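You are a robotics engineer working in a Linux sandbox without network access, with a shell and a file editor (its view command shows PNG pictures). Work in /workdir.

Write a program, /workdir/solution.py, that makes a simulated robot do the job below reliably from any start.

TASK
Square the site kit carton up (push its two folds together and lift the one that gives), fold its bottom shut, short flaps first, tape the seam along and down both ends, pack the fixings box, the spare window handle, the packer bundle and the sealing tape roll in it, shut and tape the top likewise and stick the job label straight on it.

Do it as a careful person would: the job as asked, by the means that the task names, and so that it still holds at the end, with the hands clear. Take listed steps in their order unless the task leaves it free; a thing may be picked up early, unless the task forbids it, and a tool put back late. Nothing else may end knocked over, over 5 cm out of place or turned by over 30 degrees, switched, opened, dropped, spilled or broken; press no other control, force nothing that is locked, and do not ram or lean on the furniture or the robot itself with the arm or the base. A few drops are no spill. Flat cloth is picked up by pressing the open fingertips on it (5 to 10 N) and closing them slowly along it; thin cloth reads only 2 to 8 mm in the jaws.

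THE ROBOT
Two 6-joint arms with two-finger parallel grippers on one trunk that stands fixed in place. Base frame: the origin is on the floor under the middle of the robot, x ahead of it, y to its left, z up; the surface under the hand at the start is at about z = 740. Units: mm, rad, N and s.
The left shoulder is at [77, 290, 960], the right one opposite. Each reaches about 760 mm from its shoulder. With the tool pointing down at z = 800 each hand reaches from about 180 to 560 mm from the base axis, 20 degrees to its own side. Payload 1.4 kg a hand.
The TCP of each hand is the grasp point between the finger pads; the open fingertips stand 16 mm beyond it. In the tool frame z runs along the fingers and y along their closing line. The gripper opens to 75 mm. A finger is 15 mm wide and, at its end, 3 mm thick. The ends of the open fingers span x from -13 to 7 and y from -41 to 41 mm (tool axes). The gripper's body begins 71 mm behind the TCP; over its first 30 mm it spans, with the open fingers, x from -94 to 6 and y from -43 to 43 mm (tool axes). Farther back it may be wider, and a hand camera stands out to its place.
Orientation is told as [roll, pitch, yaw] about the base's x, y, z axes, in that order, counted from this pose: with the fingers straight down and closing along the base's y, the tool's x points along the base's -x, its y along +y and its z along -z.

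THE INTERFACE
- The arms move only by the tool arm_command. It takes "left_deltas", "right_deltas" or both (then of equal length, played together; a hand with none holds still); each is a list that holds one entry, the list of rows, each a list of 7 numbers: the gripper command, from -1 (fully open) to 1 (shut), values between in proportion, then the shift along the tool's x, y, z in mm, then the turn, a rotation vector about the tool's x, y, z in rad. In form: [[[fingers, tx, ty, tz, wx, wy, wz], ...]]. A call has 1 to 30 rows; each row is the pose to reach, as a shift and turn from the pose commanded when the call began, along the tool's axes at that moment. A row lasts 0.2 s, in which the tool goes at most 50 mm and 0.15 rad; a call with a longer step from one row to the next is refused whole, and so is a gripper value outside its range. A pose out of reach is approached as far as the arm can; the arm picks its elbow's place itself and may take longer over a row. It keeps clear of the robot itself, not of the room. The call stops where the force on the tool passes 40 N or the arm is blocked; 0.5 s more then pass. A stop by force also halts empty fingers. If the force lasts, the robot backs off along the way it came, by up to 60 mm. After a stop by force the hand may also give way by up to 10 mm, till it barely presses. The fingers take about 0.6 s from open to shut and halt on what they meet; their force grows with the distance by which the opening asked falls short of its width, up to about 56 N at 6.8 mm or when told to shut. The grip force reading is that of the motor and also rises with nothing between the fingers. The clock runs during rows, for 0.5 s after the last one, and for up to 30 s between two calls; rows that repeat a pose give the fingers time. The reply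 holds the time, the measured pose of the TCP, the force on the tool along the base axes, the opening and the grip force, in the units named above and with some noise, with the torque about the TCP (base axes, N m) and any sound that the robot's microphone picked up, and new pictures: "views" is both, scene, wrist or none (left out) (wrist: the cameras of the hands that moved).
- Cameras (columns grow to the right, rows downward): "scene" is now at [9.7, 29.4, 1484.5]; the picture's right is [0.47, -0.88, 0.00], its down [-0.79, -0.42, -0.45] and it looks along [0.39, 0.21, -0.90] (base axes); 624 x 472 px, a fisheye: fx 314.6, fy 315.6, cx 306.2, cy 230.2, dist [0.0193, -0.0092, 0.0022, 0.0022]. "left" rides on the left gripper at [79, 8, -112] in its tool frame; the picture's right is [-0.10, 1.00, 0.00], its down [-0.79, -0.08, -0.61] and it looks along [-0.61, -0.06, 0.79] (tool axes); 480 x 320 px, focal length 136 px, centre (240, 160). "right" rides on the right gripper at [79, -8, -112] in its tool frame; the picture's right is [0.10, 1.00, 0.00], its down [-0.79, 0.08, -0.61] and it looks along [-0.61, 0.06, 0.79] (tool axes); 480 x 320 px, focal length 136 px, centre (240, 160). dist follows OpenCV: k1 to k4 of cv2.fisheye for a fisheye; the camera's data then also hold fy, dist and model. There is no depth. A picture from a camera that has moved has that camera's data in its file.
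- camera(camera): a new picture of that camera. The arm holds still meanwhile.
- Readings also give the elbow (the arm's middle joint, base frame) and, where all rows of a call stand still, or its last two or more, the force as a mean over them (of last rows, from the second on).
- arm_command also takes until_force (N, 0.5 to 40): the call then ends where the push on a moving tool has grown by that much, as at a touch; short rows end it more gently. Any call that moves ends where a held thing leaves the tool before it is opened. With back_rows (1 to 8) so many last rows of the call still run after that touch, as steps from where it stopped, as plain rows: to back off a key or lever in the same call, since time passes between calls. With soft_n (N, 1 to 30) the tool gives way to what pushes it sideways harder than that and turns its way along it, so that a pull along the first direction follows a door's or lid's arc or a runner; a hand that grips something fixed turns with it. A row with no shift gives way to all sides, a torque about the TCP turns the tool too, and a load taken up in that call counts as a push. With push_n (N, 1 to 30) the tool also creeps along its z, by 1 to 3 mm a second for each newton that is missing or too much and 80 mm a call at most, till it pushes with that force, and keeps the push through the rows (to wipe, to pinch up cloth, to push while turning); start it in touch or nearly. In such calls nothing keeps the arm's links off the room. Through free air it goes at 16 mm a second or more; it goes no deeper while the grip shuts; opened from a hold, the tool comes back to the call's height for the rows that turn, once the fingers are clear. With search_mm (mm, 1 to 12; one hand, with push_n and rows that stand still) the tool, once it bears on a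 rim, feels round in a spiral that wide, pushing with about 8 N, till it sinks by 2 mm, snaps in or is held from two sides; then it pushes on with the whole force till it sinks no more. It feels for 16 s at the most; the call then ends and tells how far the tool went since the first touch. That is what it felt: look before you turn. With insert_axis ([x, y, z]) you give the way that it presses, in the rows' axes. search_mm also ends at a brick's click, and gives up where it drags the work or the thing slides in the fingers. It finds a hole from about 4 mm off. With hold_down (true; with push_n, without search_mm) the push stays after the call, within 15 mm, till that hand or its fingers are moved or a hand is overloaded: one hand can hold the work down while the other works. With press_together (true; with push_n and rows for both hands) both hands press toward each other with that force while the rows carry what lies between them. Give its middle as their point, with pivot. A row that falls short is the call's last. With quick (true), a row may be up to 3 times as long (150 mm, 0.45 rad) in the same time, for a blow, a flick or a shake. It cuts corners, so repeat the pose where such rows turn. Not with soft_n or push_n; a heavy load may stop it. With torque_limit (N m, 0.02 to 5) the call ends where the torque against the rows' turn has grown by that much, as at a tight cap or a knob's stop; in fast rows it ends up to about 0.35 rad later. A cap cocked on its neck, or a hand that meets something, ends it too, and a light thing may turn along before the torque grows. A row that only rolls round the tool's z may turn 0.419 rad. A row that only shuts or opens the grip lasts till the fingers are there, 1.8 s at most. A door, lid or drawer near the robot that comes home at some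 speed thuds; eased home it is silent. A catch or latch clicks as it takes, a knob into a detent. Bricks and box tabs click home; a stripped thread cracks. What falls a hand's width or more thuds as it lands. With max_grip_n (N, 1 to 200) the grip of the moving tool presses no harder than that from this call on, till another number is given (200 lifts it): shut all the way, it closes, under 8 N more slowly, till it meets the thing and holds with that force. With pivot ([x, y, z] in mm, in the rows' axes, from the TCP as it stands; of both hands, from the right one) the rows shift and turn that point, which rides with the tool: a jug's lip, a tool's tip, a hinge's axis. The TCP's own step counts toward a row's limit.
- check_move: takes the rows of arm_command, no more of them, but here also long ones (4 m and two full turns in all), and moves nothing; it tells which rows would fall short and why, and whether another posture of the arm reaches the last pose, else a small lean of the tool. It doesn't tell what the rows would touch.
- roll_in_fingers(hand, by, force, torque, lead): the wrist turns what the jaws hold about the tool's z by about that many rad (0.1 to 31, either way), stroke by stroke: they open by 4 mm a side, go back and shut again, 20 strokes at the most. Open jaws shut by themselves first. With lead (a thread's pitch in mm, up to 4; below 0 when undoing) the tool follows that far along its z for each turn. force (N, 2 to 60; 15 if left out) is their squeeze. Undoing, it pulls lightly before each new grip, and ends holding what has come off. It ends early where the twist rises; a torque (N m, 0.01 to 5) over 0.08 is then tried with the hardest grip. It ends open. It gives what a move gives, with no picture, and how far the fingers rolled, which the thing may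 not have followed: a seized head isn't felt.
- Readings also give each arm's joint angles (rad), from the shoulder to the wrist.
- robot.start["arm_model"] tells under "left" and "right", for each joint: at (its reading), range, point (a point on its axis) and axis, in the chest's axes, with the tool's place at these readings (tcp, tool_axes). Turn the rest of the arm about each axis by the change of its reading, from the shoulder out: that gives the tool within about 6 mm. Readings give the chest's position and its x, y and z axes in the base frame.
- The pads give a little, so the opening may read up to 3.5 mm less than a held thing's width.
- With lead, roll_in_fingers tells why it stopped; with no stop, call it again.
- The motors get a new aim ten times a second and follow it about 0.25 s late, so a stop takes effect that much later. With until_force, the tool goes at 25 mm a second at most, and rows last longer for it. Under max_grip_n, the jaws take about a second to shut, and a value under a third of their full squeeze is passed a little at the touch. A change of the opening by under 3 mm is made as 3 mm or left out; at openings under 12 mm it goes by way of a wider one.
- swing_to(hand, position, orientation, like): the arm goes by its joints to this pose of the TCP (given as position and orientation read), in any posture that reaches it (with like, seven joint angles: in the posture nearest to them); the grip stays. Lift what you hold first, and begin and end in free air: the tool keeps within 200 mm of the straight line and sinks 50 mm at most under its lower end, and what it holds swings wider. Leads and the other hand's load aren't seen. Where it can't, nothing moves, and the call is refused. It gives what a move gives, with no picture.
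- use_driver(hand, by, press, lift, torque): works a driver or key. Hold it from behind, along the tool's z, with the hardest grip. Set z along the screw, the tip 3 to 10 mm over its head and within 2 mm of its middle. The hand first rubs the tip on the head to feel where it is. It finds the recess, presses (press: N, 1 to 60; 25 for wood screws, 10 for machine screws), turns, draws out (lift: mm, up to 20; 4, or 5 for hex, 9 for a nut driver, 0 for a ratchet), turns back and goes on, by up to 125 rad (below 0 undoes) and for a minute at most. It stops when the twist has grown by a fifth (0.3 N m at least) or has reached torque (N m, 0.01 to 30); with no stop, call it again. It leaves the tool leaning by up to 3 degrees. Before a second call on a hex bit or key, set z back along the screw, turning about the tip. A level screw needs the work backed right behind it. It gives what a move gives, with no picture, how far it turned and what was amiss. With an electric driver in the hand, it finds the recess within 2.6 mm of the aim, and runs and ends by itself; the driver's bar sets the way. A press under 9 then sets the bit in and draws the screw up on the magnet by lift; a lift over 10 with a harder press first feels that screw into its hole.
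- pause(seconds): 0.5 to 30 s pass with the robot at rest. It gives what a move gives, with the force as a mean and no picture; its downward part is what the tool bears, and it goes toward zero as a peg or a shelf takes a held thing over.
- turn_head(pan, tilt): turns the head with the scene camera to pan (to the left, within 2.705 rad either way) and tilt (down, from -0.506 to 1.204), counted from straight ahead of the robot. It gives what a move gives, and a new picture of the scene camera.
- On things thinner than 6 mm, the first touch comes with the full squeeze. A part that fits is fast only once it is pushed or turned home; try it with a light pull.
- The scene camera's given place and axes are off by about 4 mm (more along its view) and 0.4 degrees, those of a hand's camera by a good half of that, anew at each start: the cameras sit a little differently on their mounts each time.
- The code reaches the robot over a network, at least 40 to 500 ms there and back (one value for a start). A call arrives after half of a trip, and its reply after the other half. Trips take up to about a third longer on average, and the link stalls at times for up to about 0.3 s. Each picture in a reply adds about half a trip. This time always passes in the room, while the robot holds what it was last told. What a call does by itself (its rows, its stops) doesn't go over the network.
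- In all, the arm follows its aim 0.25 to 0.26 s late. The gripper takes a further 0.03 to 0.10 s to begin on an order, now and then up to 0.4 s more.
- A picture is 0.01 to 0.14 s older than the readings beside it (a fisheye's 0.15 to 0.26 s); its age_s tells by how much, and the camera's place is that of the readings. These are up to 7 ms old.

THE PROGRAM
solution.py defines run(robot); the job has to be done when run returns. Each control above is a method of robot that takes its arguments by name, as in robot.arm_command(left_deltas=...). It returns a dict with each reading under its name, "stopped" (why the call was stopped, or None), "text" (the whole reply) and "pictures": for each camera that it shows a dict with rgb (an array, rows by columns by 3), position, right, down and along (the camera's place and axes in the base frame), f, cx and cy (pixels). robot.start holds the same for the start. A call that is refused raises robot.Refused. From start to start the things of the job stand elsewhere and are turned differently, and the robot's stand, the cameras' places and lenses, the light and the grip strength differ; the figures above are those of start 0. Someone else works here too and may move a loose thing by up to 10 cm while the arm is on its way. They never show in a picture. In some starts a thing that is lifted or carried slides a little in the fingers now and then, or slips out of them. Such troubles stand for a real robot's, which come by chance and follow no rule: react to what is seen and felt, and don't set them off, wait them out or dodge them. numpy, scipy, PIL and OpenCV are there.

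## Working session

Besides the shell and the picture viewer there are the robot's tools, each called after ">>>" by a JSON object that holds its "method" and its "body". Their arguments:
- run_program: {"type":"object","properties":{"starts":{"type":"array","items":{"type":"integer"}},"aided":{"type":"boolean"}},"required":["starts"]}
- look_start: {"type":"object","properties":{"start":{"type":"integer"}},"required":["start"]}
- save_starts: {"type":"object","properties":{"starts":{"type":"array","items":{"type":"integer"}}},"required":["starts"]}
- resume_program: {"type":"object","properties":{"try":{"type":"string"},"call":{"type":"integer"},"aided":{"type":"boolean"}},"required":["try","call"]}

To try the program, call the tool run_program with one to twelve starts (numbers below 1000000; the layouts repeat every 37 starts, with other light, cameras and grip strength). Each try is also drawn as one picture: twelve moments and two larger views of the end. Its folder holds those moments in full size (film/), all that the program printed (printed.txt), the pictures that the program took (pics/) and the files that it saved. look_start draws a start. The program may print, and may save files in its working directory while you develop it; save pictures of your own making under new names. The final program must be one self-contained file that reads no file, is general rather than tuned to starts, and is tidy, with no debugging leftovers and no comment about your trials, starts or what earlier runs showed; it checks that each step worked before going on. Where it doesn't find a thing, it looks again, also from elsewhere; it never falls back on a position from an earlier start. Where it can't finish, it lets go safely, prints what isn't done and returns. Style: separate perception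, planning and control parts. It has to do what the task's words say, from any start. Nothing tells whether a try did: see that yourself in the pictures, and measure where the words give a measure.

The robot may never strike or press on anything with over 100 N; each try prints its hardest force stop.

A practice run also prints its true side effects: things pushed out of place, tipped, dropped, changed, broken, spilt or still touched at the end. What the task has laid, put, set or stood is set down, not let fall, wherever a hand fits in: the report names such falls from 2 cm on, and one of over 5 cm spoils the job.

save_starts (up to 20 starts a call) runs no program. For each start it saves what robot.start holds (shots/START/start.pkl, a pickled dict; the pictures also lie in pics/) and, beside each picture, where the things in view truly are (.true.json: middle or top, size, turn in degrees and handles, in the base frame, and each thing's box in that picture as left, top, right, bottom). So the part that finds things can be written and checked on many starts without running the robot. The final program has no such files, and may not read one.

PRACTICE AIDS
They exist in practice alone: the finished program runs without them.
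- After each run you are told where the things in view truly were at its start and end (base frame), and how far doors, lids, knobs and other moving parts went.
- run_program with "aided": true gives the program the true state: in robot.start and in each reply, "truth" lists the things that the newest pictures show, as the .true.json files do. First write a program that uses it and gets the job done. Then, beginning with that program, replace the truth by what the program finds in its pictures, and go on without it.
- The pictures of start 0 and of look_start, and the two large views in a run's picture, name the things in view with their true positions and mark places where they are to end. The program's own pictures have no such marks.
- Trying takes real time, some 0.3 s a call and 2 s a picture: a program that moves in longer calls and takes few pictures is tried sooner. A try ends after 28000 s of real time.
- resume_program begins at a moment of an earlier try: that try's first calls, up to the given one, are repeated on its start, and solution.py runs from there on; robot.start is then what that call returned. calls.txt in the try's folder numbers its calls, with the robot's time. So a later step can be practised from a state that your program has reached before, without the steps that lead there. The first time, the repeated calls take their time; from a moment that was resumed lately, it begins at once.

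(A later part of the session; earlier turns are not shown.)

```bash
cd /workdir && cat prog/40_camera.py
```

```text
# --------------------------------------------------------------------------------------
# Perception
# --------------------------------------------------------------------------------------

class Camera:
    """A pinhole or fisheye camera at a place in the base frame."""

    def __init__(self, pose, focal, centre, distortion=None):
        self.pose, self.focal, self.centre = pose, np.array(focal, float), np.array(centre, float)
        self.distortion = distortion

    @classmethod
    def of(cls, picture):
        axes = np.array([picture["right"], picture["down"], picture["along"]], float).T
        u, _, v = np.linalg.svd(axes)
        return cls(Pose(np.array(picture["position"], float), u @ v),
                   (picture["f"], picture.get("fy", picture["f"])), (picture["cx"], picture["cy"]),
                   tuple(picture["dist"]) if picture.get("model") == "fisheye" else None)

    def at(self, pose):
        return Camera(pose, self.focal, self.centre, self.distortion)

    def project(self, points):
        local = (points - self.pose.p) @ self.pose.R
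        if not self.distortion:
            return local[..., :2] / np.maximum(local[..., 2:], 1e-3) * self.focal + self.centre
        r = np.maximum(np.linalg.norm(local[..., :2], axis=-1, keepdims=True), 1e-9)
        angle = np.arctan2(r, local[..., 2:])
        bent = angle * np.polyval([*self.distortion[::-1], 1.0], angle ** 2)
        return local[..., :2] * bent / r * self.focal + self.centre


def ramp(value, low, high):
    return (value - low) / (high - low)


def least(*values):
    return functools.reduce(np.minimum, values)


def sample(image, pixels):
    flat = np.clip(pixels, -1e4, 1e4).astype(np.float32).reshape(-1, pixels.shape[-2], 2)
    values = cv2.remap(image, flat, None, cv2.INTER_LINEAR, borderMode=cv2.BORDER_REPLICATE)
    return values.reshape(pixels.shape[:-1] + image.shape[2:])


def level_grid(xs, ys, z):
    x, y = np.meshgrid(xs, ys, indexing="ij")
    return np.stack([x, y, np.full(x.shape, z)], axis=-1)


class Picture:
    """A picture, its camera, the balls that stand for the arms, and how well each pixel
    matches each of the colours that things have, judged against the bench's own green."""

    def __init__(self, rgb, camera, arms, tint=None):
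        self.rgb = cv2.GaussianBlur(np.asarray(rgb, np.float32), (0, 0), 0.6)
        self.camera, self.arms = camera, arms
        self.tint = self.bench_tint(tint)
        r, g, b = np.moveaxis(self.rgb / self.tint, 2, 0)
        self.light = (r + g + b) / 3
        dim = np.clip(self.light, 0.25, 1.0)
        warm, purple = (r - b) / (0.4 + 0.6 * dim), (r + b - 2 * g) / dim
        self.colours = {  # 0 or less where it is not that colour, 1 or more where it surely is
            "warm": ramp(warm, 0.05, 0.19),
            "red": ramp((r - g) / (0.4 + 0.6 * dim), 0.25, 0.5),
            "green": least(ramp(-purple * dim, 0.05, 0.22), ramp(g - r, -0.02, 0.03)),
            "dark": least(ramp(6 * purple - self.light - 2 * warm, -0.68, -0.33),
                          ramp(warm, 0.25, 0.15), ramp(self.light, 1.15, 1.02)),
            "white": least(ramp(self.light, 0.92, 1.12), ramp(purple, 0.005, 0.055),
                           ramp(warm - purple, 0.15, 0.08)),
            "bench": least(ramp(np.abs(warm), 0.15, 0.06), ramp(np.abs(purple), 0.11, 0.04),
                           ramp(self.light, 0.3, 0.45))}

    def bench_tint(self, otherwise):
        """The commonest greenish colour where the bench is."""
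        points = level_grid(np.arange(300, 760, 8), np.arange(-760, 400, 8), TABLE).reshape(-1, 3)
        points = points[self.shows(points)]
        if len(points) > 100:
            seen = sample(self.rgb, self.camera.project(points)) + 1
            hue = np.log(seen[:, [0, 2]] / seen[:, 1:2])
            likely = (hue[:, 0] < 0.04) & (hue.sum(1) < -0.02) & (hue[:, 0] > -0.3) & (seen[:, 1] > 60)
            if likely.sum() > 100:
                seen, hue = seen[likely], hue[likely]
                tried = hue[::len(hue) // 100]
                common = tried[(cdist(tried, hue) < 0.025).sum(1).argmax()]
                return np.median(seen[np.linalg.norm(hue - common, axis=1) < 0.04], axis=0)
        return np.median(self.rgb, axis=(0, 1)) + 1 if otherwise is None else otherwise

    def shows(self, points):
        """Which points are in the picture and not behind an arm."""
        pixels = self.camera.project(points)
        inside = np.all((pixels > 3) & (pixels < np.array(self.rgb.shape[1::-1]) - 4), axis=-1)
        rays, centres = points - self.camera.pose.p, self.arms[:, :3] - self.camera.pose.p
        far = np.linalg.norm(rays, axis=-1, keepdims=True)
        along = np.clip((rays / far) @ centres.T, 0, far)
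        squared = (centres ** 2).sum(1) - along * (2 * (rays / far) @ centres.T - along)
        return inside & np.all(squared > (self.arms[:, 3] + 6) ** 2, axis=-1)


class Outline:
    """Points along the outline of some solids as a picture shows them, each between two corners."""

    def __init__(self, picture, solids, others=()):
        eye = picture.camera.pose.p
        points = np.vstack([solid.points for solid in solids])
        towards = -UP if eye[2] > points[:, 2].max() + 40 else unit(points.mean(0) - eye)
        axes = tool_axes(towards, np.array([0.6, 0.7, 0.4]))

        def flat(places):
            local = (places - eye) @ axes
            return (local[:, :2] / np.maximum(local[:, 2:], 1.0)).astype(np.float32)

        shapes = list(solids) + [s for s in others if np.all((s.points - eye) @ towards > 10)]
        hulls = [cv2.convexHull(flat(s.points), returnPoints=False)[:, 0] for s in shapes]
        firsts = np.cumsum([0] + [len(solid.points) for solid in solids])
        rows = []
        for k, (solid, hull) in enumerate(zip(solids, hulls)):
            for i, j in zip(hull + firsts[k], np.roll(hull, -1) + firsts[k]):
                seen = np.linalg.norm(cross(unit(points[i] - eye), unit(points[j] - eye)))
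                count = int(seen * picture.camera.focal[0] / 2.5 + 0.7)
                rows += [(k, i, j, (n + 0.5) / count) for n in range(count)]
        rows = np.array(rows).reshape(-1, 4)
        self.solid, self.start, self.end = rows[:, :3].T.astype(int)
        self.share = rows[:, 3:]
        places = self.places(solids)
        keep = picture.shows(places)
        far = [np.linalg.norm(s.points.mean(0) - eye) for s in shapes]
        for k, (shape, hull) in enumerate(zip(shapes, hulls)):
            alike = np.array([s.colour == shape.colour or (s.colour != "white" if k < len(solids) else
                                                         s.colour == "bench" or far[k] < far[n])
                              for n, s in enumerate(solids)])
            keep &= ~(alike[self.solid] & (self.solid != k) & within(
                flat(shape.points)[hull], flat(places), 2 / picture.camera.focal[0]))
        self.solid, self.start, self.end, self.share = (
            part[keep] for part in (self.solid, self.start, self.end, self.share))

    def places(self, solids, further=0.0):
        points = np.vstack([solid.points for solid in solids])
        return points[self.start] + (points[self.end] - points[self.start]) * (self.share + further)


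def within(polygon, points, margin):
    edges = np.roll(polygon, -1, axis=0) - polygon
    outward = edges[:, ::-1] * (1, -1) / np.maximum(np.linalg.norm(edges, axis=1)[:, None], 1e-9)
    return np.all(points @ outward.T - (polygon * outward).sum(1) < margin, axis=1)


def find_edges(picture, outline, solids, camera, reach):
    """For each point of an outline: the outward normal, the pixel along it where the solid's
    colour ends, and whether it clearly does."""
    pixels = camera.project(outline.places(solids))
    along = camera.project(outline.places(solids, 0.01)) - pixels
    normals = along[:, ::-1] * (1, -1) / np.maximum(np.linalg.norm(along, axis=1)[:, None], 1e-9)
    steps = np.arange(-reach - 4, reach + 4.1, 0.5)
    lines = pixels[:, None] + normals[:, None] * steps[:, None]
    match = np.zeros(lines.shape[:2], np.float32)
    for k in set(outline.solid):
        mine = outline.solid == k
        match[mine] = sample(picture.colours[solids[k].colour], lines[mine])
    kernel = np.array([[1, 1, 1, 1, 1, 0.5, 0, -0.5, -1, -1, -1, -1, -1]], np.float32) / 5.5
    fall = cv2.filter2D(np.clip(match, 0, 1), -1, kernel)
    best = (fall - 0.35 * (steps / (reach + 2)) ** 2)[:, 8:-8].argmax(axis=1) + 8
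    change = np.gradient(sample(picture.rgb, lines), axis=1)
    change = (change ** 2).sum(axis=2) + 8 * ((change - change.mean(2, keepdims=True)) ** 2).sum(axis=2)
    steep, offset = change * np.maximum(-np.gradient(match, axis=1), 0) + 1e-9, steps[best]
    for _ in range(2):
        weights = steep * (np.abs(steps - offset[:, None]) < 2.1)
        offset = weights @ steps / weights.sum(1)
    return normals, pixels + normals * offset[:, None], fall[np.arange(len(best)), best] > 0.35


Fit = namedtuple("Fit", "values support points")


def fit_outlines(views, guess, spread, reaches):
    """Adjusts values, which are known to about `spread`, until outlines lie on their edges.

    Each view is a picture, a function from the values to its camera and the solids, and the
    other solids about. The support is the share of outline points that end up on an edge.
    """
    guess, spread = np.array(guess, float), np.array(spread, float)
    values, misses, clear = guess.copy(), np.zeros(0), np.zeros(0, bool)
    for reach in reaches:
        slopes, misses, clear = [], [], []
        for picture, scene, others in views:
            camera, solids = scene(values)
            picture.camera = camera
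            outline = Outline(picture, solids, others)
            if not len(outline.solid):
                continue
            normals, edges, found = find_edges(picture, outline, solids, camera, reach)
            offsets = []
            for change in (0, *np.diag(spread / 100)):
                camera, solids = scene(values + change)
                offsets.append(((camera.project(outline.places(solids)) - edges) * normals).sum(1))
            slopes.append((np.array(offsets[1:]) - offsets[0]).T * 100)
            misses.append(offsets[0])
            clear.append(found)
        if not misses:
            return Fit(guess, 0.0, 0)
        slopes, misses, clear = np.vstack(slopes), np.hstack(misses), np.hstack(clear)
        step = np.zeros(len(values))
        for scale in np.geomspace(reach, max(reach / 5, 0.8), 5):
            weights = clear / (1 + ((misses + slopes @ step) / scale) ** 2) ** 2 / (4 + scale ** 2)
            step = np.linalg.solve((slopes.T * weights) @ slopes + np.eye(len(step)),
                                   (guess - values) / spread - (slopes.T * weights) @ misses)
        values, misses = values + step * spread, misses + slopes @ step
    return Fit(values, float(np.mean(clear & (np.abs(misses) < 1.6))), len(misses))


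def solids_of(things):
    return [solid for thing in things for solid in thing.solids()]


def refine(pictures, thing, others, shift=12.0, turn=8.0):
    """The thing where the pictures show it, from a fair guess, and how well it fits there."""
    def changed(values):
        return Thing(thing.kind, Spot(*values[:3]), tuple(values[3:]))

    def scene(camera):
        return lambda values: (camera, changed(values).solids())

    fold = 0.1 if thing.kind is LYING and thing.angles[0] < 5 else 8.0
    fit = fit_outlines([(p, scene(p.camera), solids_of(others)) for p in pictures],
                       [*thing.spot, *thing.angles],
                       [shift, shift, 1e-3 if thing.kind.yaws == ROUND else turn] + [fold] * len(thing.angles),
                       (9, 6, 4, 3, 3) if pictures[0].camera.distortion else (15, 9, 6, 4, 3))
    return changed(fit.values), fit


CELL = 4.0


def cast(solids, eye, z, origin, size):
    """Masks, by colour, of the shadows that solids throw from the eye onto a level grid."""
    masks = {}
    for colour, points in solids:
        shadow = eye[:2] + (points[:, :2] - eye[:2]) * (z - eye[2]) / (points[:, 2:] - eye[2])
        hull = cv2.convexHull(np.round((shadow - origin)[:, ::-1] * 16 / CELL).astype(np.int32))
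        for mask in masks.values():
            cv2.fillConvexPoly(mask, hull, 0.0, shift=4)
        cv2.fillConvexPoly(masks.setdefault(colour, np.zeros(size, np.float32)), hull, 1.0, shift=4)
    return masks


def search(picture, thing, others, bench, radius, yaws):
    """The likeliest place of a thing within a radius: its colours, with the bench around them."""
    eye = picture.camera.pose.p
    points = np.vstack([solid.points for solid in thing.solids()])
    z, here = points[:, 2].mean(), np.array(thing.spot[:2])
    half = int((1.25 * np.linalg.norm(points[:, :2] - here, axis=1).max() + 30) / CELL)
    steps = np.arange(-half - int(radius / CELL), half + int(radius / CELL) + 1) * CELL
    grid = level_grid(here[0] + steps, here[1] + steps, z)
    taken = sum(cast(solids_of(others), eye, z, grid[0, 0, :2], grid.shape[:2]).values(),
                np.zeros(grid.shape[:2], np.float32))
    known = picture.shows(grid) & (cv2.dilate(taken, np.ones((3, 3))) == 0)
    pixels = picture.camera.project(grid)

    def seen(colour, otherwise):
        match = np.clip(sample(picture.colours[colour], pixels), 0, 1)
        return np.where(known, match, otherwise).astype(np.float32)

    inside = {colour: seen(colour, 0.25) for colour, _ in thing.solids()}
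    around = seen("bench", 0.6)
    off_bench = overhang(bench, grid[half:-half, half:-half]) > 0
    best = (-1.0, None)
    for yaw in yaws:
        turned = thing.moved(thing.spot._replace(yaw=yaw))
        masks = cast(turned.solids(), eye, z, here - half * CELL, (2 * half + 1,) * 2)
        whole = sum(masks.values())
        ring = cv2.dilate(whole, np.ones((7, 7))) - cv2.dilate(whole, np.ones((3, 3)))
        score = cv2.matchTemplate(around, ring / ring.sum(), cv2.TM_CCORR)
        for colour, mask in masks.items():
            score += 1.5 * cv2.matchTemplate(inside[colour], mask / whole.sum(), cv2.TM_CCORR)
        score[off_bench] = 0
        cell = np.array(np.unravel_index(score.argmax(), score.shape))
        if score.max() > best[0]:
            best = score.max(), Spot(*(here + (cell - int(radius / CELL)) * CELL), yaw)
    return thing.moved(best[1]), best[0] / 2.5


def find_bench(picture):
    """The bench by its front and left rim; its known size also sets the head camera right."""
    grid = level_grid(np.arange(100, 1100, CELL), np.arange(-900, 760, CELL), TABLE)
    green = sample(picture.colours["bench"], picture.camera.project(grid)) > 0.5
    _, regions = cv2.connectedComponents(cv2.morphologyEx(green.astype(np.uint8), cv2.MORPH_OPEN,
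                                                          np.ones((4, 4))), connectivity=4)
    ahead = regions[np.abs(grid[..., 1]) < 250]
    top = grid[regions == np.bincount(ahead[ahead > 0], minlength=2).argmax()]
    front, left = np.percentile(top[:, 0], 1) - 5, np.percentile(top[:, 1], 99) + 8
    camera = picture.camera

    def scene(values):
        eye = Pose(camera.pose.p + values[3] * UP, rotation([*values[4:], 0]) @ camera.pose.R)
        return camera.at(eye), Thing(BENCH, Spot(*values[:3])).solids()

    guess = [front + BENCH_DEPTH / 2, left - BENCH_WIDTH / 2, 0, 0, 0, 0]
    fit = fit_outlines([(picture, scene, [])], guess, [20, 20, 3, 7, 0.008, 0.008], (12, 8, 5, 3, 3))
    picture.camera = scene(fit.values)[0]
    return Thing(BENCH, Spot(*fit.values[:3])), fit


def fit_hand(hand, sightings, things):
    """A hand's calibration from its pictures of known things.

    A sighting is a picture, the joint readings and the camera's pose on the tool.
    """
    def scene(camera, q, on_tool, solids):
        def seen(values):
            calibration = Calibration.of(values)
            eye = compose(compose(calibration.tool(hand, q), on_tool), calibration.mount)
            return camera.at(eye), solids
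        return seen

    views = [(picture, scene(picture.camera, q, on_tool, thing.solids()),
              solids_of(other for other in things if other is not thing and other.kind is not BENCH))
             for picture, q, on_tool in sightings for thing in things if thing.kind is not LEAFLET]
    fit = fit_outlines(views, np.zeros(15), Calibration.SPREAD, (22, 16, 10, 6, 4, 3))
    return Calibration.of(fit.values), fit


def slots_favour(picture, flat):
    """How much darker the flat carton is where its slots should be than where they would be
    if it lay the other way round."""
    def darkest(x):
        places = np.array([[point(flat.frame, x + dx, side * y, 8) for dx in range(-12, 13, 2)]
                           for side in (-1, 1) for y in range(55, 116, 4)])
        light = sample(picture.light, picture.camera.project(places))[picture.shows(places).all(1)]
        return np.mean(np.median(light, axis=1) - light.min(axis=1)) if len(light) else 0.0

    return darkest(WIDTH - LENGTH / 2) - darkest(LENGTH / 2)


def turned_round(flat):
    return flat.moved(Spot(*point(flat.frame, WIDTH, 0, 0)[:2], wrap(flat.spot.yaw + 180)))


def fits(fit):
    return fit.points >= 12 and fit.support >= 0.5


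def find(picture, guesses, others, bench, radius, any_way=False):
    """The guess that the picture bears out best, moved by up to a radius; None if there is none."""
    best, support = None, 0.0 if radius else 0.7
    for thing in guesses:
        yaws = thing.kind.yaws if any_way else thing.spot.yaw + np.arange(-40, 41, 8)
        score = 1.0
        for reach in (radius, 40) if radius > 200 else (radius,) if radius else ():
            thing, score = search(picture, thing, others, bench, reach, yaws)
        thing, fit = refine([picture], thing, others)
        note('find',thing.kind.name,radius,np.array(thing.spot),np.array(thing.angles),score,fit.support,fit.points)
        if fits(fit) and score > 0.45 and fit.support > support:
            best, support = thing, fit.support
    return best
```

```bash
cd /workdir && cat prog/45_moves.py
```

```text
# --------------------------------------------------------------------------------------
# Planning: how the hands work on the things
# --------------------------------------------------------------------------------------

NO_FORCE = np.zeros(3)


class Aim(namedtuple("Aim", "pose force at", defaults=[NO_FORCE, None])):
    """A pose of the tool in which it pushes with a force at a point, by default at the TCP."""

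    @property
    def point(self):
        return self.pose.p if self.at is None else self.at

    def shifted(self, by):
        return Aim(Pose(self.pose.p + by, self.pose.R), self.force, self.point + by)


def touching(frame, place, along, closing, force=NO_FORCE, contact=FINGERTIP):
    """The aim that brings a point of the tool to a place; all but that point are in the frame."""
    R, at = frame.R @ tool_axes(along, closing), point(frame, *place)
    return Aim(Pose(at - R @ contact, R), frame.R @ force, at)


def both(aim, values):
    """A path for each hand, with one aim for each of the values."""
    return {hand: [aim(hand, value) for value in values] for hand in SIDE}


# Squaring up: the left fingertips stop the fold that stays, the right ones lift the other.

FLAT_FOLDS = {"left": -LENGTH / 2 * X, "right": (LENGTH / 2 + WIDTH) * X}


def at_fold(hand, frame, place, push=0.0, down=0.0):
    s = SIDE[hand]
    return touching(frame, place, leaning(35 if s > 0 else -12, 6), -X, (s * push, 0, -down))


def before_fold(hand, lying):
    angle = lying.angles[0] if hand == "right" and lying.angles[0] >= 12 else 0
    aim = opening_up(hand, lying.frame, FLAT_FOLDS[hand] - 22 * SIDE[hand] * X, angle)
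    return Aim(raised(aim.pose, 0 if angle else 50))


def opening_up(hand, frame, start, angle):
    """The aim when the walls stand at an angle; start is where the fingertips met their fold."""
    def by_angle(*pairs):
        return np.interp(angle, pairs[::2], pairs[1::2])

    wall, normal = np.array([cos(angle), 0, sin(angle)]), np.array([-sin(angle), 0, cos(angle)])
    force = by_angle(0, 1, 55, 4) * normal - by_angle(0, 18, 10, 16, 30, 9, 60, 6, 105, 5, 145, 2) * wall
    if hand == "right":
        return touching(frame, start + WIDTH * (wall - X),
                        leaning(by_angle(30, -12, 100, 25), by_angle(30, 6, 100, 24)), -X, force,
                        FINGERTIP + by_angle(20, 0, 70, 20) * np.array([0, 0.42, -1]))
    return touching(frame, start + max(angle - 100, 0) * np.array([-4, 0, 2.5]),
                    leaning(by_angle(40, 35, 90, 50), 7), -X,
                    (-force[0], 0, -4) if angle <= 100 else NO_FORCE)


# Turning over and carrying: the carton hangs between the two shut grippers' tips and swings
# about them. A pivot is a frame between the tips, with its y axis towards the left hand.

Hold = namedtuple("Hold", "start end half lift sweep pitches", defaults=[0.0, None])
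SWEEP = 60.0  # how far the tools pitch along with a carton that swings


def clamping(hand, pivot, half, pitch, squeeze=0.0, bear=0.0):
    s = SIDE[hand]
    return touching(pivot, s * half * Y, (cos(pitch), -0.85 * s, -sin(pitch)), Y, (0, -s * squeeze, bear))


def swinging(hand, hold, share, squeeze=0.0, weight=0.0):
    """The aim at a share of the way from lifting the carton to setting it down."""
    top = hold.end.p[2] + hold.lift
    pivot = blend(hold.start, hold.end, np.interp(share, (0.1, 0.75), (0, 1)))
    pivot.p[2] = np.interp(share, (0, 0.5 if hold.sweep else 0.15, 0.75, 1),
                           (hold.start.p[2], top, top, hold.end.p[2]))
    pitch = hold.pitches[hand] + np.interp(share, (0.1, 0.7), (0, hold.sweep))
    return clamping(hand, pivot, hold.half, pitch, squeeze,
                    np.interp(share, (0, 0.1, 0.9, 1), (0, weight / 2, weight / 2, -1)))


def beside(hand, hold, at_end=False):
    """A fingertip's width from the carton, before the hold or after it."""
    return clamping(hand, hold[at_end], hold.half + 28, hold.pitches[hand] + at_end * hold.sweep)


def pivot_in(thing, place, turn=0.0):
    return compose(thing.frame, Pose(np.array(place, float), about_z(turn)))


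def standing_up(lying, spot):
    """Holds the squared carton by its ends, off its middle towards the bottom flaps."""
    angle, lever = lying.angles[0], 35.0
    return Hold(pivot_in(lying, (WIDTH / 2 * cos(angle), -lever, CARD + WIDTH / 2 * sin(angle)), 90),
                pose_of(spot._replace(yaw=spot.yaw + 90), TABLE + TO_FLAP_EDGES + lever),
                TO_END, 32.0, SWEEP)


BALANCE = 12.0  # from the walls' middle towards the open flaps, once the bottom is shut


def tipping_on_end(carton, spot):
    return Hold(pivot_in(carton, (-70, 0, TO_FLAP_EDGES - BALANCE)),
                pivot_in(Thing(ON_END, spot), (-BALANCE, 0, TO_END + 70)),
                TO_SIDE, 41.0, SWEEP)


def tipping_upright(carton, spot):
    lever = BALANCE + 32
    return Hold(pivot_in(carton, (-lever, 0, TO_END)), pose_of(spot, TABLE + TO_SHUT_FACE + lever),
                TO_SIDE, 68.0, SWEEP)


def carrying(carton, spot, by_ends):
    place, turn = (0, 0, WALL_MIDDLE[carton.kind] + 25), 90 if by_ends else 0
    return Hold(pivot_in(carton, place, turn), pivot_in(carton.moved(spot), place, turn),
                TO_END if by_ends else TO_SIDE, 10.0)


# Folding the flaps, both of a pair at once so that the pushes cancel out.

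def on_short_flap(hand, carton, angle, push=0.0, gap=0.0, further=0.0):
    """The left hand has the near flap, the right hand the far one."""
    end, share = -SIDE[hand] * X, min(angle / 135, 1)
    along, face = flap_axes(end, angle)
    place = (LENGTH / 2 * end + (SHORT_HINGE - HEIGHT / 2) * UP + (CARD + 1.5 + gap) * face
             + (np.interp(angle, (45, 120), (58, 44)) + further) * along)
    if hand == "left":
        return touching(rim(carton), place, leaning(40 - 23 * share, 0), Y, -push * face,
                        (-9, 0, 16))
    return touching(rim(carton), place + 22 * Y, leaning(-10 * share, 35 - 11 * share),
                    heading(180 + 45 * share), -push * face)


def on_long_flap(hand, carton, out, up, tilt, push=0.0, down=0.0):
    s = SIDE[hand]
    return touching(rim(carton), (-20, s * out, up + 2), leaning(28, -s * tilt), Y, (0, -s * push, -down))


LONG_FLAP_START = ((115, 100, 25), (115, 52, 25))
LONG_FLAP_FOLD = ((78, 52, 15, 2), (65, 52, 15, 6), (25, 52, 28, 4), (26, 30, 35, 2, 4), (22, 6, 35, 0, 4))
LONG_FLAP_END = ((28, 30, 35), (40, 62, 35), (110, 85, 35))


def astride_seam(carton, up=0.0, down=0.0):
    """The left hand's open fingertips, one on each long flap."""
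    return touching(rim(carton), (0, 0, CARD + up), leaning(45, 0), Y, -down * UP, (5, 0, 16))


def beside_seam(carton, up=0.0, down=0.0):
    return touching(rim(carton), (0, 52, CARD + up), leaning(10, -50), Y, -down * UP)


# Taping: the gun's roller runs up the far end, along the seam and down the near end.

ROLLER, ROLLER_RADIUS = np.array([141.5, -50.5, 29.0]), 12.0
TAPING_GRASP = Pose(np.array([-55.0, -16.5, 26.0]), tool_axes(leaning(15, 0), -Y))


def with_roller(carton, place, slope, force=NO_FORCE):
    """The roller's middle at a place in the rim's frame, the handle at a slope above the seam."""
    nose = np.array([cos(slope), 0, -sin(slope)])
    gun = np.array([nose, cross(-Y, nose), -Y]).T
    tool = compose(Pose(np.array(place, float) - gun @ ROLLER, gun), TAPING_GRASP)
    return Aim(compose(rim(carton), tool), rim(carton).R @ force, point(rim(carton), *place))


def seam_slope(x):
    return float(np.interp(x, (-55, 78), (43, 84)))


# Picking things up. For each: its width, where it may be gripped, how far the fingertips stay
# above its base, how far the jaws may lean, the hardest grip that it takes, and its weight.

Grip = namedtuple("Grip", "width xs y above lean force weight")
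GRIPS = {FIXINGS: Grip(50.0, (0, -18, 18, -36, 36), 0.0, 7.0, 16.0, 20.0, 1.5),
         HANDLE: Grip(13.0, (18,), -8.0, 3.0, 24.0, 45.0, 1.5),
         BUNDLE: Grip(29.0, (0, -18, 18, -34, 34), 0.0, 5.0, 18.0, 25.0, 0.6),
         ROLL: Grip(54.0, (0,), 0.0, 6.0, 0.0, 18.0, 0.4),
         GUN: Grip(23.0, (-62,), -16.5, 10.0, 45.0, 200.0, 5.3)}


@functools.cache
def grasps(kind, loose=False):
    """Poses of the tool in a thing's frame, the most upright and central first. Loose ones
    reach farther, but the thing may shift as the jaws close."""
    grip, found = GRIPS[kind], []
    tilts = (0, -15, 15, -30, 30, -45, 45, -60, 60) if loose else (0, -9, 9, -18, 18, -28, 28, -40, 40)
    leans = np.linspace(-grip.lean, grip.lean, 2 * math.ceil(grip.lean / 12) + 1) if loose else (0,)
    for tilt, lean in sorted(itertools.product(tilts, leans), key=lambda pair: abs(pair[0]) + 3 * abs(pair[1])):
        for x, turn in itertools.product(grip.xs, (0, 180)):
            R = about_x(lean) @ about_y(tilt) @ about_z(turn) @ TOOL_DOWN
            lowest = min((R @ (edge, side * grip.width / 2, 16))[2] for edge in (-13, 7) for side in (-1, 1))
            found.append(Pose(np.array([x, grip.y, grip.above - lowest]), R))
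    return found


FLOOR = 2 * CARD + 0.5
BERTHS = {FIXINGS: ((10, 18, 0, 25), -19, 0),  # places along the carton, place across it, height
          HANDLE: ((0, -6, 6, -12, 12, -18, 18, -25, 25), 33, 0),
          BUNDLE: ((0,), 30, 18),  # what lies on top stays clear of the short flaps' swing
          ROLL: ((0, 8, -8, 15), -14, 32)}


def berths(carton, kind, side):
    """Where a thing may lie in the carton: the bundle on the handle, the roll on the box."""
    xs, across, height = BERTHS[kind]
    return [compose(carton.frame, Pose(np.array([x, side * across, FLOOR + height]), about_z(90 - 90 * side)))
            for x in xs]


# Dragging: shut fingertips press on a thing, pitched away from the shoulder, and slide it.

Press = namedtuple("Press", "hand place pitch roll")


def pressing_on(press, spot, up=0.0, down=0.0):
    place = point(pose_of(spot), *press.place) + up * UP
    out = heading(bearing(place - shoulder(press.hand)))
    return touching(BASE, place, sin(press.pitch) * out - cos(press.pitch) * UP, press.roll * out, -down * UP)


def press_places(thing, spot):
    """Where hands may press on a thing: both for the flat carton, so that it can be turned."""
    if thing.kind is not LYING:
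        grip, top = GRIPS[thing.kind], max(points[:, 2].max() for _, points in thing.kind.build())
        return [{hand: (x, grip.y, top)} for hand in SIDE for x in grip.xs]
    yaw, middle = (thing.spot.yaw + spot.yaw) / 2, np.array([WIDTH / 2, 0, 2 * CARD])
    return [{hand: np.clip(middle + SIDE[hand] * half * heading(90 - yaw + skew) - near * heading(-yaw),
                           (-95, -105, 0), (245, 105, 9)) for hand in SIDE}
            for half, near, skew in ((125, 0, 0), (150, 20, 0), (165, 40, 10), (165, 40, 25), (125, 40, -20))]


# Labelling: one hand pinches the label's free end and lays it, the other presses it on.

Pinch = namedtuple("Pinch", "hand turn roll target")
LABEL_PEEL = ((0, 0, 10), (0, 16, 10), (7, 46, 10), (7, 96, 10))  # along, up, tilt
LABEL_LAY = ((9, 80, 5), (9, 45, 5), (6, 30, 12), (2, 16, 20), (0, 8, 26))


def label_frame(feeder):
    return pose_of(feeder.spot, TABLE + FEEDER_HEIGHT)


def label_places(carton):
    """On either long flap, half way along it, and either way round."""
    return [compose(rim(carton), Pose(np.array([0, y, CARD]), about_z(yaw)))
            for y in (33, -33) for yaw in (0, 180)]


def pinching(pinch, frame, x, up, tilt, back=0.0):
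    """The jaws above and below the free end of a label that would lie in that frame."""
    along = cos(tilt) * heading(pinch.turn) - sin(tilt) * UP
    place = np.array([x - LABEL_LENGTH / 2, -22 * sin(pinch.turn), up]) - back * along
    return touching(frame, place, along, pinch.roll * UP, contact=np.zeros(3))


def on_label(hand, carton, place, up=0.0, down=0.0):
    local = rim(carton).R.T @ (place - rim(carton).p)
    return touching(rim(carton), local + up * UP, leaning(8, -35 * SIDE[hand]), Y, -down * UP)
```

```bash
cd /workdir && cat prog/50_plan.py
```

```text
# --------------------------------------------------------------------------------------
# Planning: free ways, places and grasps
# --------------------------------------------------------------------------------------

def boxes_of(things):
    return [box for thing in things for box in thing.boxes()]


def bench_top(leeway=0.0):
    return [block(BASE, (190, -1200, TABLE - 200), (1200, 1200, TABLE - leeway))]


def clearance(hand, q, on_tool, boxes, other_arm=None):
    balls = arm_balls(hand, q, on_tool)
    gaps = [gap_to_boxes(balls, boxes), gap_to_boxes(balls[:-10], TRUNK)]
    if other_arm is not None:
        gaps.append(gap_between_balls(balls, other_arm))
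    return min(gaps)


def route(hand, start, goal, on_tool, boxes, other_arm, margin=30.0):
    """Joint angles to pass through on a free way from start to goal, or None."""
    def room(q):
        return clearance(hand, q, on_tool, boxes, other_arm)

    ends = [(q, room(q) - 3) for q in (start, goal)]

    def free(a, b):
        count = int(np.abs(b - a).max() / 0.05) + 2
        for t in sorted(np.linspace(0, 1, count), key=lambda t: abs(t - 0.5)):
            q = a + (b - a) * t
            if room(q) < min(margin, *(gap + 40 * np.abs(q - end).max() for end, gap in ends)):
                return False
        return True

    def drawn_back(q, up, back):
        p, R = forward(hand, q)
        return np.clip(inverse(hand, Pose(p + up * UP - back * R[:, 2], R)), *(LIMITS + (0.05, -0.05)).T)

    if free(start, goal):
        return [goal]
    trees = [[[end]] for end in (start, goal)]
    for tree, end in zip(trees, (start, goal)):
        for up, back in ((50, 0), (0, 50), (120, 0), (60, 80), (200, 40)):
            if free(end, drawn_back(end, up, back)):
                tree.append([end, drawn_back(end, up, back)])
    for out, home in itertools.product(*trees):
        if free(out[-1], home[-1]):
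            return out[1:] + home[::-1]
    chance = np.random.default_rng(0)
    for n in range(500):
        grown, other = trees[n % 2], trees[1 - n % 2]
        q = start + (goal - start) * chance.random() + chance.normal(size=6) * (0.25 + n / 800)
        way = min(grown, key=lambda way: np.linalg.norm(way[-1] - q))
        if joint_margin(q) > 0.05 and free(way[-1], q):
            grown.append(way + [q])
            for back in sorted(other, key=lambda way: np.linalg.norm(way[-1] - q))[:3]:
                if free(q, back[-1]):
                    out, home = (grown[-1], back) if n % 2 == 0 else (back, grown[-1])
                    return out[1:] + home[::-1]
    return None


def viewpoints(hand):
    """Poses above the bench, in postures like those of the work, for calibrating a hand."""
    s = SIDE[hand]
    return [Pose(np.array([x, y * s, z]), about_z(yaw * s) @ about_y(-pitch) @ about_x(-lean * s)
                 @ TOOL_DOWN @ about_z(roll * s))
            for x, y, z, yaw, pitch, lean, roll in ((370, 330, 930, -70, 0, 0, 0),
                                                    (330, 150, 940, -10, -10, 0, 0),
                                                    (420, 60, 930, 10, 10, 45, -15),
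                                                    (500, 130, 920, -20, 40, 0, -80),
                                                    (470, 200, 920, -10, 35, 0, 85))]


SHUT_HAND = hand_balls(0.0)


class Choice(namedtuple("Choice", "merit option")):
    def option_or(self, complaint):
        if self.option is None:
            raise Trouble(complaint)
        return self.option


def merit(paths, boxes=(), on_tool=SHUT_HAND, room=25.0):
    """1 or more if the hands can follow their paths with ease, 0 or less if they can't."""
    postures, ease = [], math.inf
    for hand, path in paths.items():
        for aim in path:
            postures.append((hand, inverse(hand, aim.pose)))
            ease = min(ease, joint_margin(postures[-1][1]) / 0.15)
            if ease <= 0:
                return ease
    return min(ease, *(clearance(hand, q, on_tool, boxes) / room for hand, q in postures))


def choose(options, merits, enough=1.0):
    """The first option whose merits are all enough, else the one whose worst merit is best."""
    best = Choice(0.0, None)
    for option in options:
        worst = math.inf
        for value in merits(option):
            worst = min(worst, value)
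            if worst <= best.merit:
                break
        if worst > best.merit:
            best = Choice(worst, option)
        if best.merit >= enough:
            break
    return best


def first_good(choices, enough):
    return choose(choices, lambda choice: [choice.merit], enough).option or Choice(0.0, None)


def arms_apart(left, right):
    return min(gap_between_balls(*(arm_balls(hand, inverse(hand, aim.pose), SHUT_HAND)
                                   for hand, aim in zip(SIDE, aims))) for aims in zip(left, right))


def joined(*parts):
    return {hand: [aim for paths in parts for aim in paths.get(hand, ())] for hand in SIDE}


def carried(thing, grasp):
    """The balls of a thing as they ride on a tool that holds it."""
    return carried_by(seen_from(grasp, BASE), thing.moved(Spot(0, 0, 0)).balls() - (0, 0, TABLE, 0))


def squaring_paths(flat):
    def aim(hand, angle):
        return opening_up(hand, flat.frame, FLAT_FOLDS[hand] - 15 * SIDE[hand] * X * (angle == 0), angle)
    return both(aim, (0, 30, 60, 100, 120, 143))


def hold_path(hand, hold):
    return ([swinging(hand, hold, share) for share in (0.7, 0, 0.5, 1)]
            + [beside(hand, hold), beside(hand, hold, True)])


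def fit_hold(hold, boxes):
    """The hold with the pitch that suits each hand best."""
    def merits(hand):
        return lambda pitch: [merit({hand: hold_path(hand, hold._replace(pitches={hand: pitch}))},
                                    boxes, room=15)]

    pitches = {}
    for hand in SIDE:
        tried = (45, 30, 60, 15, 75) if hold.sweep else (65, 50, 80, 35, 95, 20, 110)
        pitches[hand] = choose(tried, merits(hand))
        if pitches[hand].option is None:
            return Choice(0.0, None)
    return Choice(min(choice.merit for choice in pitches.values()),
                  hold._replace(pitches={hand: choice.option for hand, choice in pitches.items()}))


def short_flap_paths(carton):
    return both(lambda hand, angle: on_short_flap(hand, carton, angle, gap=20 * (angle == 0)), (0, 70, 138))


def long_flap_paths(carton):
    ways = (*LONG_FLAP_START, LONG_FLAP_FOLD[1], LONG_FLAP_FOLD[-1])
    return joined(both(lambda hand, way: on_long_flap(hand, carton, *way), ways),
                  {"left": [astride_seam(carton, 70), astride_seam(carton), beside_seam(carton)]})


def taping_paths(carton):
    end, top = TO_END + ROLLER_RADIUS, CARD + ROLLER_RADIUS
    return {"right": [with_roller(carton, (x, 0, z), slope) for x, z, slope in (
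        (end + 25, top + 15, 85), (end + 25, top - 60, 88), (78, top, 84), (0, top, 60),
        (-55, top, 43), (-end - 20, top, 43), (-end, top - 60, 43), (-end, top - 60, 62))]}


def label_paths(pinch, feeder):
    frame = label_frame(feeder)
    return {pinch.hand: [pinching(pinch, frame, *LABEL_PEEL[0], back=50)]
            + [pinching(pinch, frame, *way) for way in LABEL_PEEL[::3]]}


def laying_paths(pinch, carton):
    return {pinch.hand: [pinching(pinch, pinch.target, *LABEL_LAY[0]),
                         pinching(pinch, pinch.target, *LABEL_LAY[-1]),
                         pinching(pinch, pinch.target, *LABEL_LAY[-1], back=55)],
            OTHER[pinch.hand]: [on_label(OTHER[pinch.hand], carton, point(pinch.target, 35, 0, 0), 40)]}


Transfer = namedtuple("Transfer", "hand thing grasp target")
Drag = namedtuple("Drag", "presses thing spot")
Shift = namedtuple("Shift", "hold landed")
HOVER = 60.0
OVER_FLAPS = TABLE + TO_SHUT_FACE + TO_FLAP_EDGES + 20


def grip_paths(hand, frame, grasp, height):
    pose = compose(frame, grasp)
    return {hand: [Aim(pose), Aim(raised(pose, height))]}


def packing_merits(carton):
    for kind in (HANDLE, ROLL, BUNDLE):
        hand, walls = hand_balls(GRIPS[kind].width + 6), open_walls(carton)
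        yield choose(itertools.product(grasps(kind), berths(carton, kind, 1)), lambda way: [
            merit(grip_paths("left", way[1], way[0], OVER_FLAPS - way[1].p[2]), walls, hand, 5)]).merit


def finger_room(thing):
    grip = GRIPS[thing.kind]
    middle, half = np.array([grip.xs[0], grip.y, 0.0]), np.array([30, grip.width / 2 + 28, 1])
    return block(thing.frame, middle - half, middle + half)


def alike(thing):
    """The thing, turned in each way that it looks the same."""
    step = {ROUND: 20, EITHER_END: 180}.get(thing.kind.yaws, 360)
    return [thing.moved(thing.spot._replace(yaw=thing.spot.yaw + turn)) for turn in range(0, 360, step)]


class Planner:
    """Chooses places, holds and grasps among the things as they were last seen."""

    def __init__(self, bench, things):
        self.bench, self.things = bench, things
        self.front, self.left = bench.spot.x - BENCH_DEPTH / 2, bench.spot.y + BENCH_WIDTH / 2

    def obstacles(self, *but):
        return boxes_of(thing for name, thing in self.things.items() if name not in but)

    def around(self, *but):
        return self.obstacles(*but) + bench_top(8)

    def grid(self, xs, ys, yaws, near):
        spots = [Spot(*spot) for spot in itertools.product(xs, ys, yaws)]
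        return sorted(spots, key=lambda spot: apart(spot, near) + 2 * abs(spot.yaw - near.yaw))

    def standing_room(self, thing, room=30.0):
        """Merit of a place: well within the bench's edge and clear of the other things."""
        own = thing.boxes()
        gaps = [gap_on_bench(a, b) for a in own for b in self.obstacles(thing.kind.name)
                if apart(a.centre, b.centre) < math.hypot(*a.half[:2]) + math.hypot(*b.half[:2]) + 2 * room]
        if thing.kind in CONTENTS:
            footing = 1 - overhang(self.bench, np.vstack([corners(box) for box in own])).max() / 10
        else:
            footing = ramp(-overhang(self.bench, np.mean([box.centre for box in own], axis=0)), 40, 95)
        return min(footing, min(gaps, default=2 * room) / room)

    def transfer(self, thing, targets, options, walls=None, hands=tuple(SIDE)):
        """How to take a thing, with one of some grasps, to one of some frames."""
        around = self.around(thing.kind.name)
        there = walls + self.around(thing.kind.name, "carton") if walls else around
        width = GRIPS[thing.kind].width
        wide, narrow = hand_balls(min(width + 20, WIDE_OPEN)), hand_balls(width + 6)
        best = Choice(0.0, None)
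        for grasp, hand in itertools.product(options, hands):
            pick = choose(alike(thing), lambda turned: [
                merit(grip_paths(hand, turned.frame, grasp, HOVER), around, wide, 8)])
            if pick.merit > best.merit:
                place = choose(targets, lambda target: [merit(grip_paths(
                    hand, target, grasp, OVER_FLAPS - target.p[2] if walls else 45), there, narrow, 5)])
                if min(pick.merit, place.merit) > best.merit:
                    best = Choice(min(pick.merit, place.merit),
                                  Transfer(hand, pick.option, grasp, place.option))
            if best.merit >= 0.85:
                break
        return best

    def parking(self, thing, spots, suits=lambda parked: True, count=60):
        """A transfer to one of the first few spots that are free and that suit."""
        def free(parked):
            return (self.standing_room(parked, 14) >= 1 and all(
                gap_on_bench(finger_room(a), box) > 0 for other in others
                for a, b in ((parked, other), (other, parked)) if a.kind in GRIPS for box in b.boxes()))

        others = [other for other in self.things.values() if other.kind is not thing.kind]
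        frames = (parked.frame for parked in map(thing.moved, spots) if free(parked) and suits(parked))
        return self.transfer(thing, list(itertools.islice(frames, count)), grasps(thing.kind, True))

    def facing_left_arm(self, thing, xs, ys):
        return [Spot(x, y, bearing((x, y, 0) - shoulder("left")) / 2 + turn)
                for y in ys for x in xs for turn in ((0, 180) if thing.kind is HANDLE else (0,))]

    def store(self, thing):
        """Spots to the left of where the carton is worked on, the outermost first."""
        return [spot for spot in self.facing_left_arm(thing, range(int(self.front) + 30, 590, 15),
                                                      range(min(int(self.left) - 20, 400), 160, -12))
                if not self.in_the_way(thing.moved(spot), 8)]

    def in_the_way(self, thing, margin=0.0):
        nearest = min(solid.points[:, 1].min() for solid in thing.solids())
        return nearest < np.clip(self.left - 175, 135, 215) + margin

    def clearing(self):
        """The next transfer or drag that makes room for the work, or None if there is none."""
        def away(thing):
            return apart(thing.spot, shoulder("left"))

        def ways():
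            for thing in strays:
                yield self.parking(thing, self.store(thing))
            for thing in (thing for thing in strays if away(thing) > 500):
                near = self.facing_left_arm(thing, range(int(self.front) + 30, 480, 20), range(140, -41, -20))
                yield self.parking(thing, near, count=150)
                for aside in (40, 20, 0, -20, 60, -40):
                    yield self.drag(thing, Spot(thing.spot.x - 110, thing.spot.y + aside, thing.spot.yaw))

        strays = sorted((thing for thing in self.things.values() if thing.kind in CONTENTS
                         and (self.in_the_way(thing) or away(thing) > 570)), key=away)
        return first_good(ways(), 0.5).option

    def into_carton(self, thing, side):
        carton = self.things["carton"]
        return self.transfer(thing, berths(carton, thing.kind, side), grasps(thing.kind),
                             open_walls(carton), ("left",))

    def handle_side(self):
        return max((1, -1), key=lambda side: self.into_carton(self.things[HANDLE.name], side).merit)

    def packing(self, kind, side):
        """The transfer of a thing into the carton, or else to where it can be taken better."""
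        thing = self.things[kind.name]
        best = self.into_carton(thing, side)
        if best.merit < 0.35:
            spots = self.facing_left_arm(thing, range(int(self.front) + 30, 500, 30),
                                         range(min(int(self.left) - 25, 400), 120, -30))
            nearer = self.parking(thing, spots, lambda parked: self.into_carton(parked, side).merit > best.merit + 0.2, 4)
            best = nearer if nearer.option else best
        return best.option_or("no way is found to pack the " + kind.name)

    def to_hand(self, gun):
        return merit(grip_paths("right", gun.frame, TAPING_GRASP, HOVER), self.around(GUN.name), hand_balls(47), 10)

    def gun_to_hand(self, home):
        """A transfer that lays the gun so that it can be taken for taping."""
        spots = [Spot(x, y, bearing((x, y, 0) - shoulder("right")) + turn)
                 for x in range(int(self.front) + 50, 520, 25) for y in range(-700, -359, 25)
                 for turn in (75, 90, 105)]
        spots.sort(key=lambda spot: apart(spot, home) + spot.y)
        return self.parking(self.things[GUN.name], spots, lambda gun: self.to_hand(gun) >= 1.3, 25)

    def gun_home(self, home):
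        """A transfer to the gun's own place, or as little short of it as the arm's reach demands."""
        gun, out = self.things[GUN.name], bearing(pose_of(home).p - shoulder("right"))
        turn = np.clip(wrap(out - home.yaw), -1, 1)
        spots = [Spot(*(pose_of(home).p - short * heading(out))[:2], home.yaw + 0.6 * short * turn)
                 for short in (0, 10, 20)]
        return self.transfer(gun, [pose_of(spot) for spot in spots], grasps(GUN, True), hands=("right",))

    def spot_for(self, thing, merits, spots):
        """Where the thing is now if that will do, else the first of the spots that suits well."""
        here = choose([thing], merits)
        if here.merit >= 0.6:
            return thing.spot
        best = choose((thing.moved(spot) for spot in spots), merits)
        return (best if best.merit > 1.6 * here.merit else here).option_or(
            "no place suits the " + thing.kind.name).spot

    def carton_spots(self, yaws, near):
        xs = [x for x in range(360, 520, 15) if x >= self.front + 55][:6]
        return self.grid(xs, range(-160, 161, 20), yaws, near)

    def squaring_spot(self, flat):
        boxes = self.obstacles("carton")

        def merits(there):
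            ends = np.array([point(there.frame, *FLAT_FOLDS[hand] - 25 * SIDE[hand] * X) for hand in SIDE])
            yield -overhang(self.bench, ends).max() / 10
            yield merit(squaring_paths(there), boxes, room=15)
            yield self.standing_room(there._replace(angles=(125.0,)), 10)
            lift = standing_up(there._replace(angles=(90.0,)), Spot(max(420, self.front + 75), 0, -85))
            yield fit_hold(lift, self.around("carton")).merit
            if there is not flat:
                yield self.drag(flat, there.spot).merit

        xs = [x for x in range(380, 520, 20) if x >= self.front + 55][:5]
        yaws = [flat.spot.yaw + wrap(yaw - flat.spot.yaw) for yaw in (-70, -80, -90, -100)]
        return self.spot_for(flat, merits, self.grid(xs, range(-200, 1, 25), yaws, flat.spot))

    def drag(self, thing, spot):
        """Which hands press where, and how pitched, to slide a thing to a spot."""
        def path(press):
            return [pressing_on(press, way[k], up) for k, up in ((0, 40), (0, 0), (2, 0), (4, 0), (4, 40))]

        def pressing(places):
            found = [choose((Press(hand, place, pitch, roll * SIDE[hand]) for pitch in (10, 22, 34, 45, 55, 62)
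                             for roll in (1, -1)), lambda press: [merit({hand: path(press)}, boxes, room=12)])
                     for hand, place in places.items()]
            worst = min(choice.merit for choice in found)
            if worst > 0 and len(found) == 2:
                worst = min(worst, arms_apart(*(path(choice.option) for choice in found)) / 20)
            return Choice(worst, Drag([choice.option for choice in found], thing, spot))

        boxes = self.obstacles(thing.kind.name)
        way = [between(thing.spot, spot, share) for share in np.linspace(0, 1, 5)]
        free = min(self.standing_room(thing.moved(step), 10) for step in way[1:])
        if free < min(self.standing_room(thing, 10), 0.5) - 0.1:
            return Choice(0.0, None)
        return first_good(map(pressing, press_places(thing, spot)), 1.0)

    def shift(self, hold_to, landings, merits=lambda landed: ()):
        """The best of some ways for the carton to land, with the hold that takes it there."""
        def all_merits(landed):
            yield self.standing_room(landed)
            yield fit_hold(hold_to(landed.spot), boxes).merit
            yield from merits(landed)

        boxes = self.around("carton")
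        best = choose(landings, all_merits)
        return best._replace(option=best.option and Shift(
            fit_hold(hold_to(best.option.spot), boxes).option, best.option))

    def stand_up(self, lying):
        spots = self.carton_spots((-62, -75, -88), Spot(420, -40, -62))[:150]
        return self.shift(functools.partial(standing_up, lying),
                          (Thing(UPSIDE_DOWN, spot, OPEN) for spot in spots),
                          lambda carton: [merit(short_flap_paths(carton), self.around("carton"))])

    def carry(self, carton, spot):
        """The first of one or two shifts that take the standing carton to a spot."""
        def straight(start):
            return self.shift(functools.partial(carrying, start, by_ends=False), [start.moved(spot)])

        best = straight(carton)
        halfway = between(carton.spot, spot, 0.5)
        by_ends = carton.spot.yaw < -50
        if best.merit < 0.5:
            stops = self.carton_spots((-38, -46, -54) if by_ends else (halfway.yaw,), halfway)[:120]
            best = max(best, self.shift(functools.partial(carrying, carton, by_ends=by_ends),
                                        map(carton.moved, stops), lambda stop: [straight(stop).merit]),
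                       key=lambda choice: choice.merit)
        return best

    def taping_spot(self, carton):
        boxes = self.around("carton")
        no_gun = self.around("carton", GUN.name)
        gun = np.vstack([carried(self.things[GUN.name], TAPING_GRASP), hand_balls(GRIPS[GUN].width)])

        def merits(carton):
            yield self.standing_room(carton)
            yield merit(long_flap_paths(carton), boxes)
            if carton.kind is UPRIGHT:
                yield merit(short_flap_paths(carton), boxes)
            yield merit(taping_paths(carton), no_gun, gun)

        return self.spot_for(carton, merits, self.carton_spots((-14, -19, -24, -30), carton.spot))

    def packing_spot(self, carton):
        def merits(carton):
            yield self.standing_room(carton)
            yield from packing_merits(carton)

        return self.spot_for(carton, merits, self.carton_spots((-20,), carton.spot))

    def tip_on_end(self, carton):
        spots = self.carton_spots((-12, 0), Spot(420, carton.spot.y / 2, -12))[:90]
        return self.shift(functools.partial(tipping_on_end, carton), (Thing(ON_END, spot) for spot in spots),
                          lambda on_end: [fit_hold(tipping_upright(on_end, on_end.spot), self.around("carton")).merit])

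    def tip_upright(self, carton):
        spots = self.carton_spots((-20, -10, 0), Spot(400, carton.spot.y, -20))[:90]
        return self.shift(functools.partial(tipping_upright, carton),
                          (Thing(UPRIGHT, spot, OPEN) for spot in spots))

    def labelling(self, carton):
        feeder, fixed = self.things[FEEDER.name], self.around("carton")
        around = boxes_of([carton, self.things[LEAFLET.name]]) + bench_top(8)

        def merits(pinch):
            yield merit(laying_paths(pinch, carton), fixed, room=15)
            yield merit(label_paths(pinch, feeder), around, hand_balls(30), 15)

        return choose((Pinch(hand, turn, roll, target)
                       for turn in (0, -15, 15, -30, 30, -45, 45, -60, 60) for hand in SIDE
                       for roll in (1, -1) for target in label_places(carton)), merits)

    def labelling_spot(self, carton):
        def merits(carton):
            yield self.standing_room(carton, 15)
            yield self.labelling(carton).merit

        return self.spot_for(carton, merits, self.carton_spots((-25, 0), carton.spot)[::3])
```

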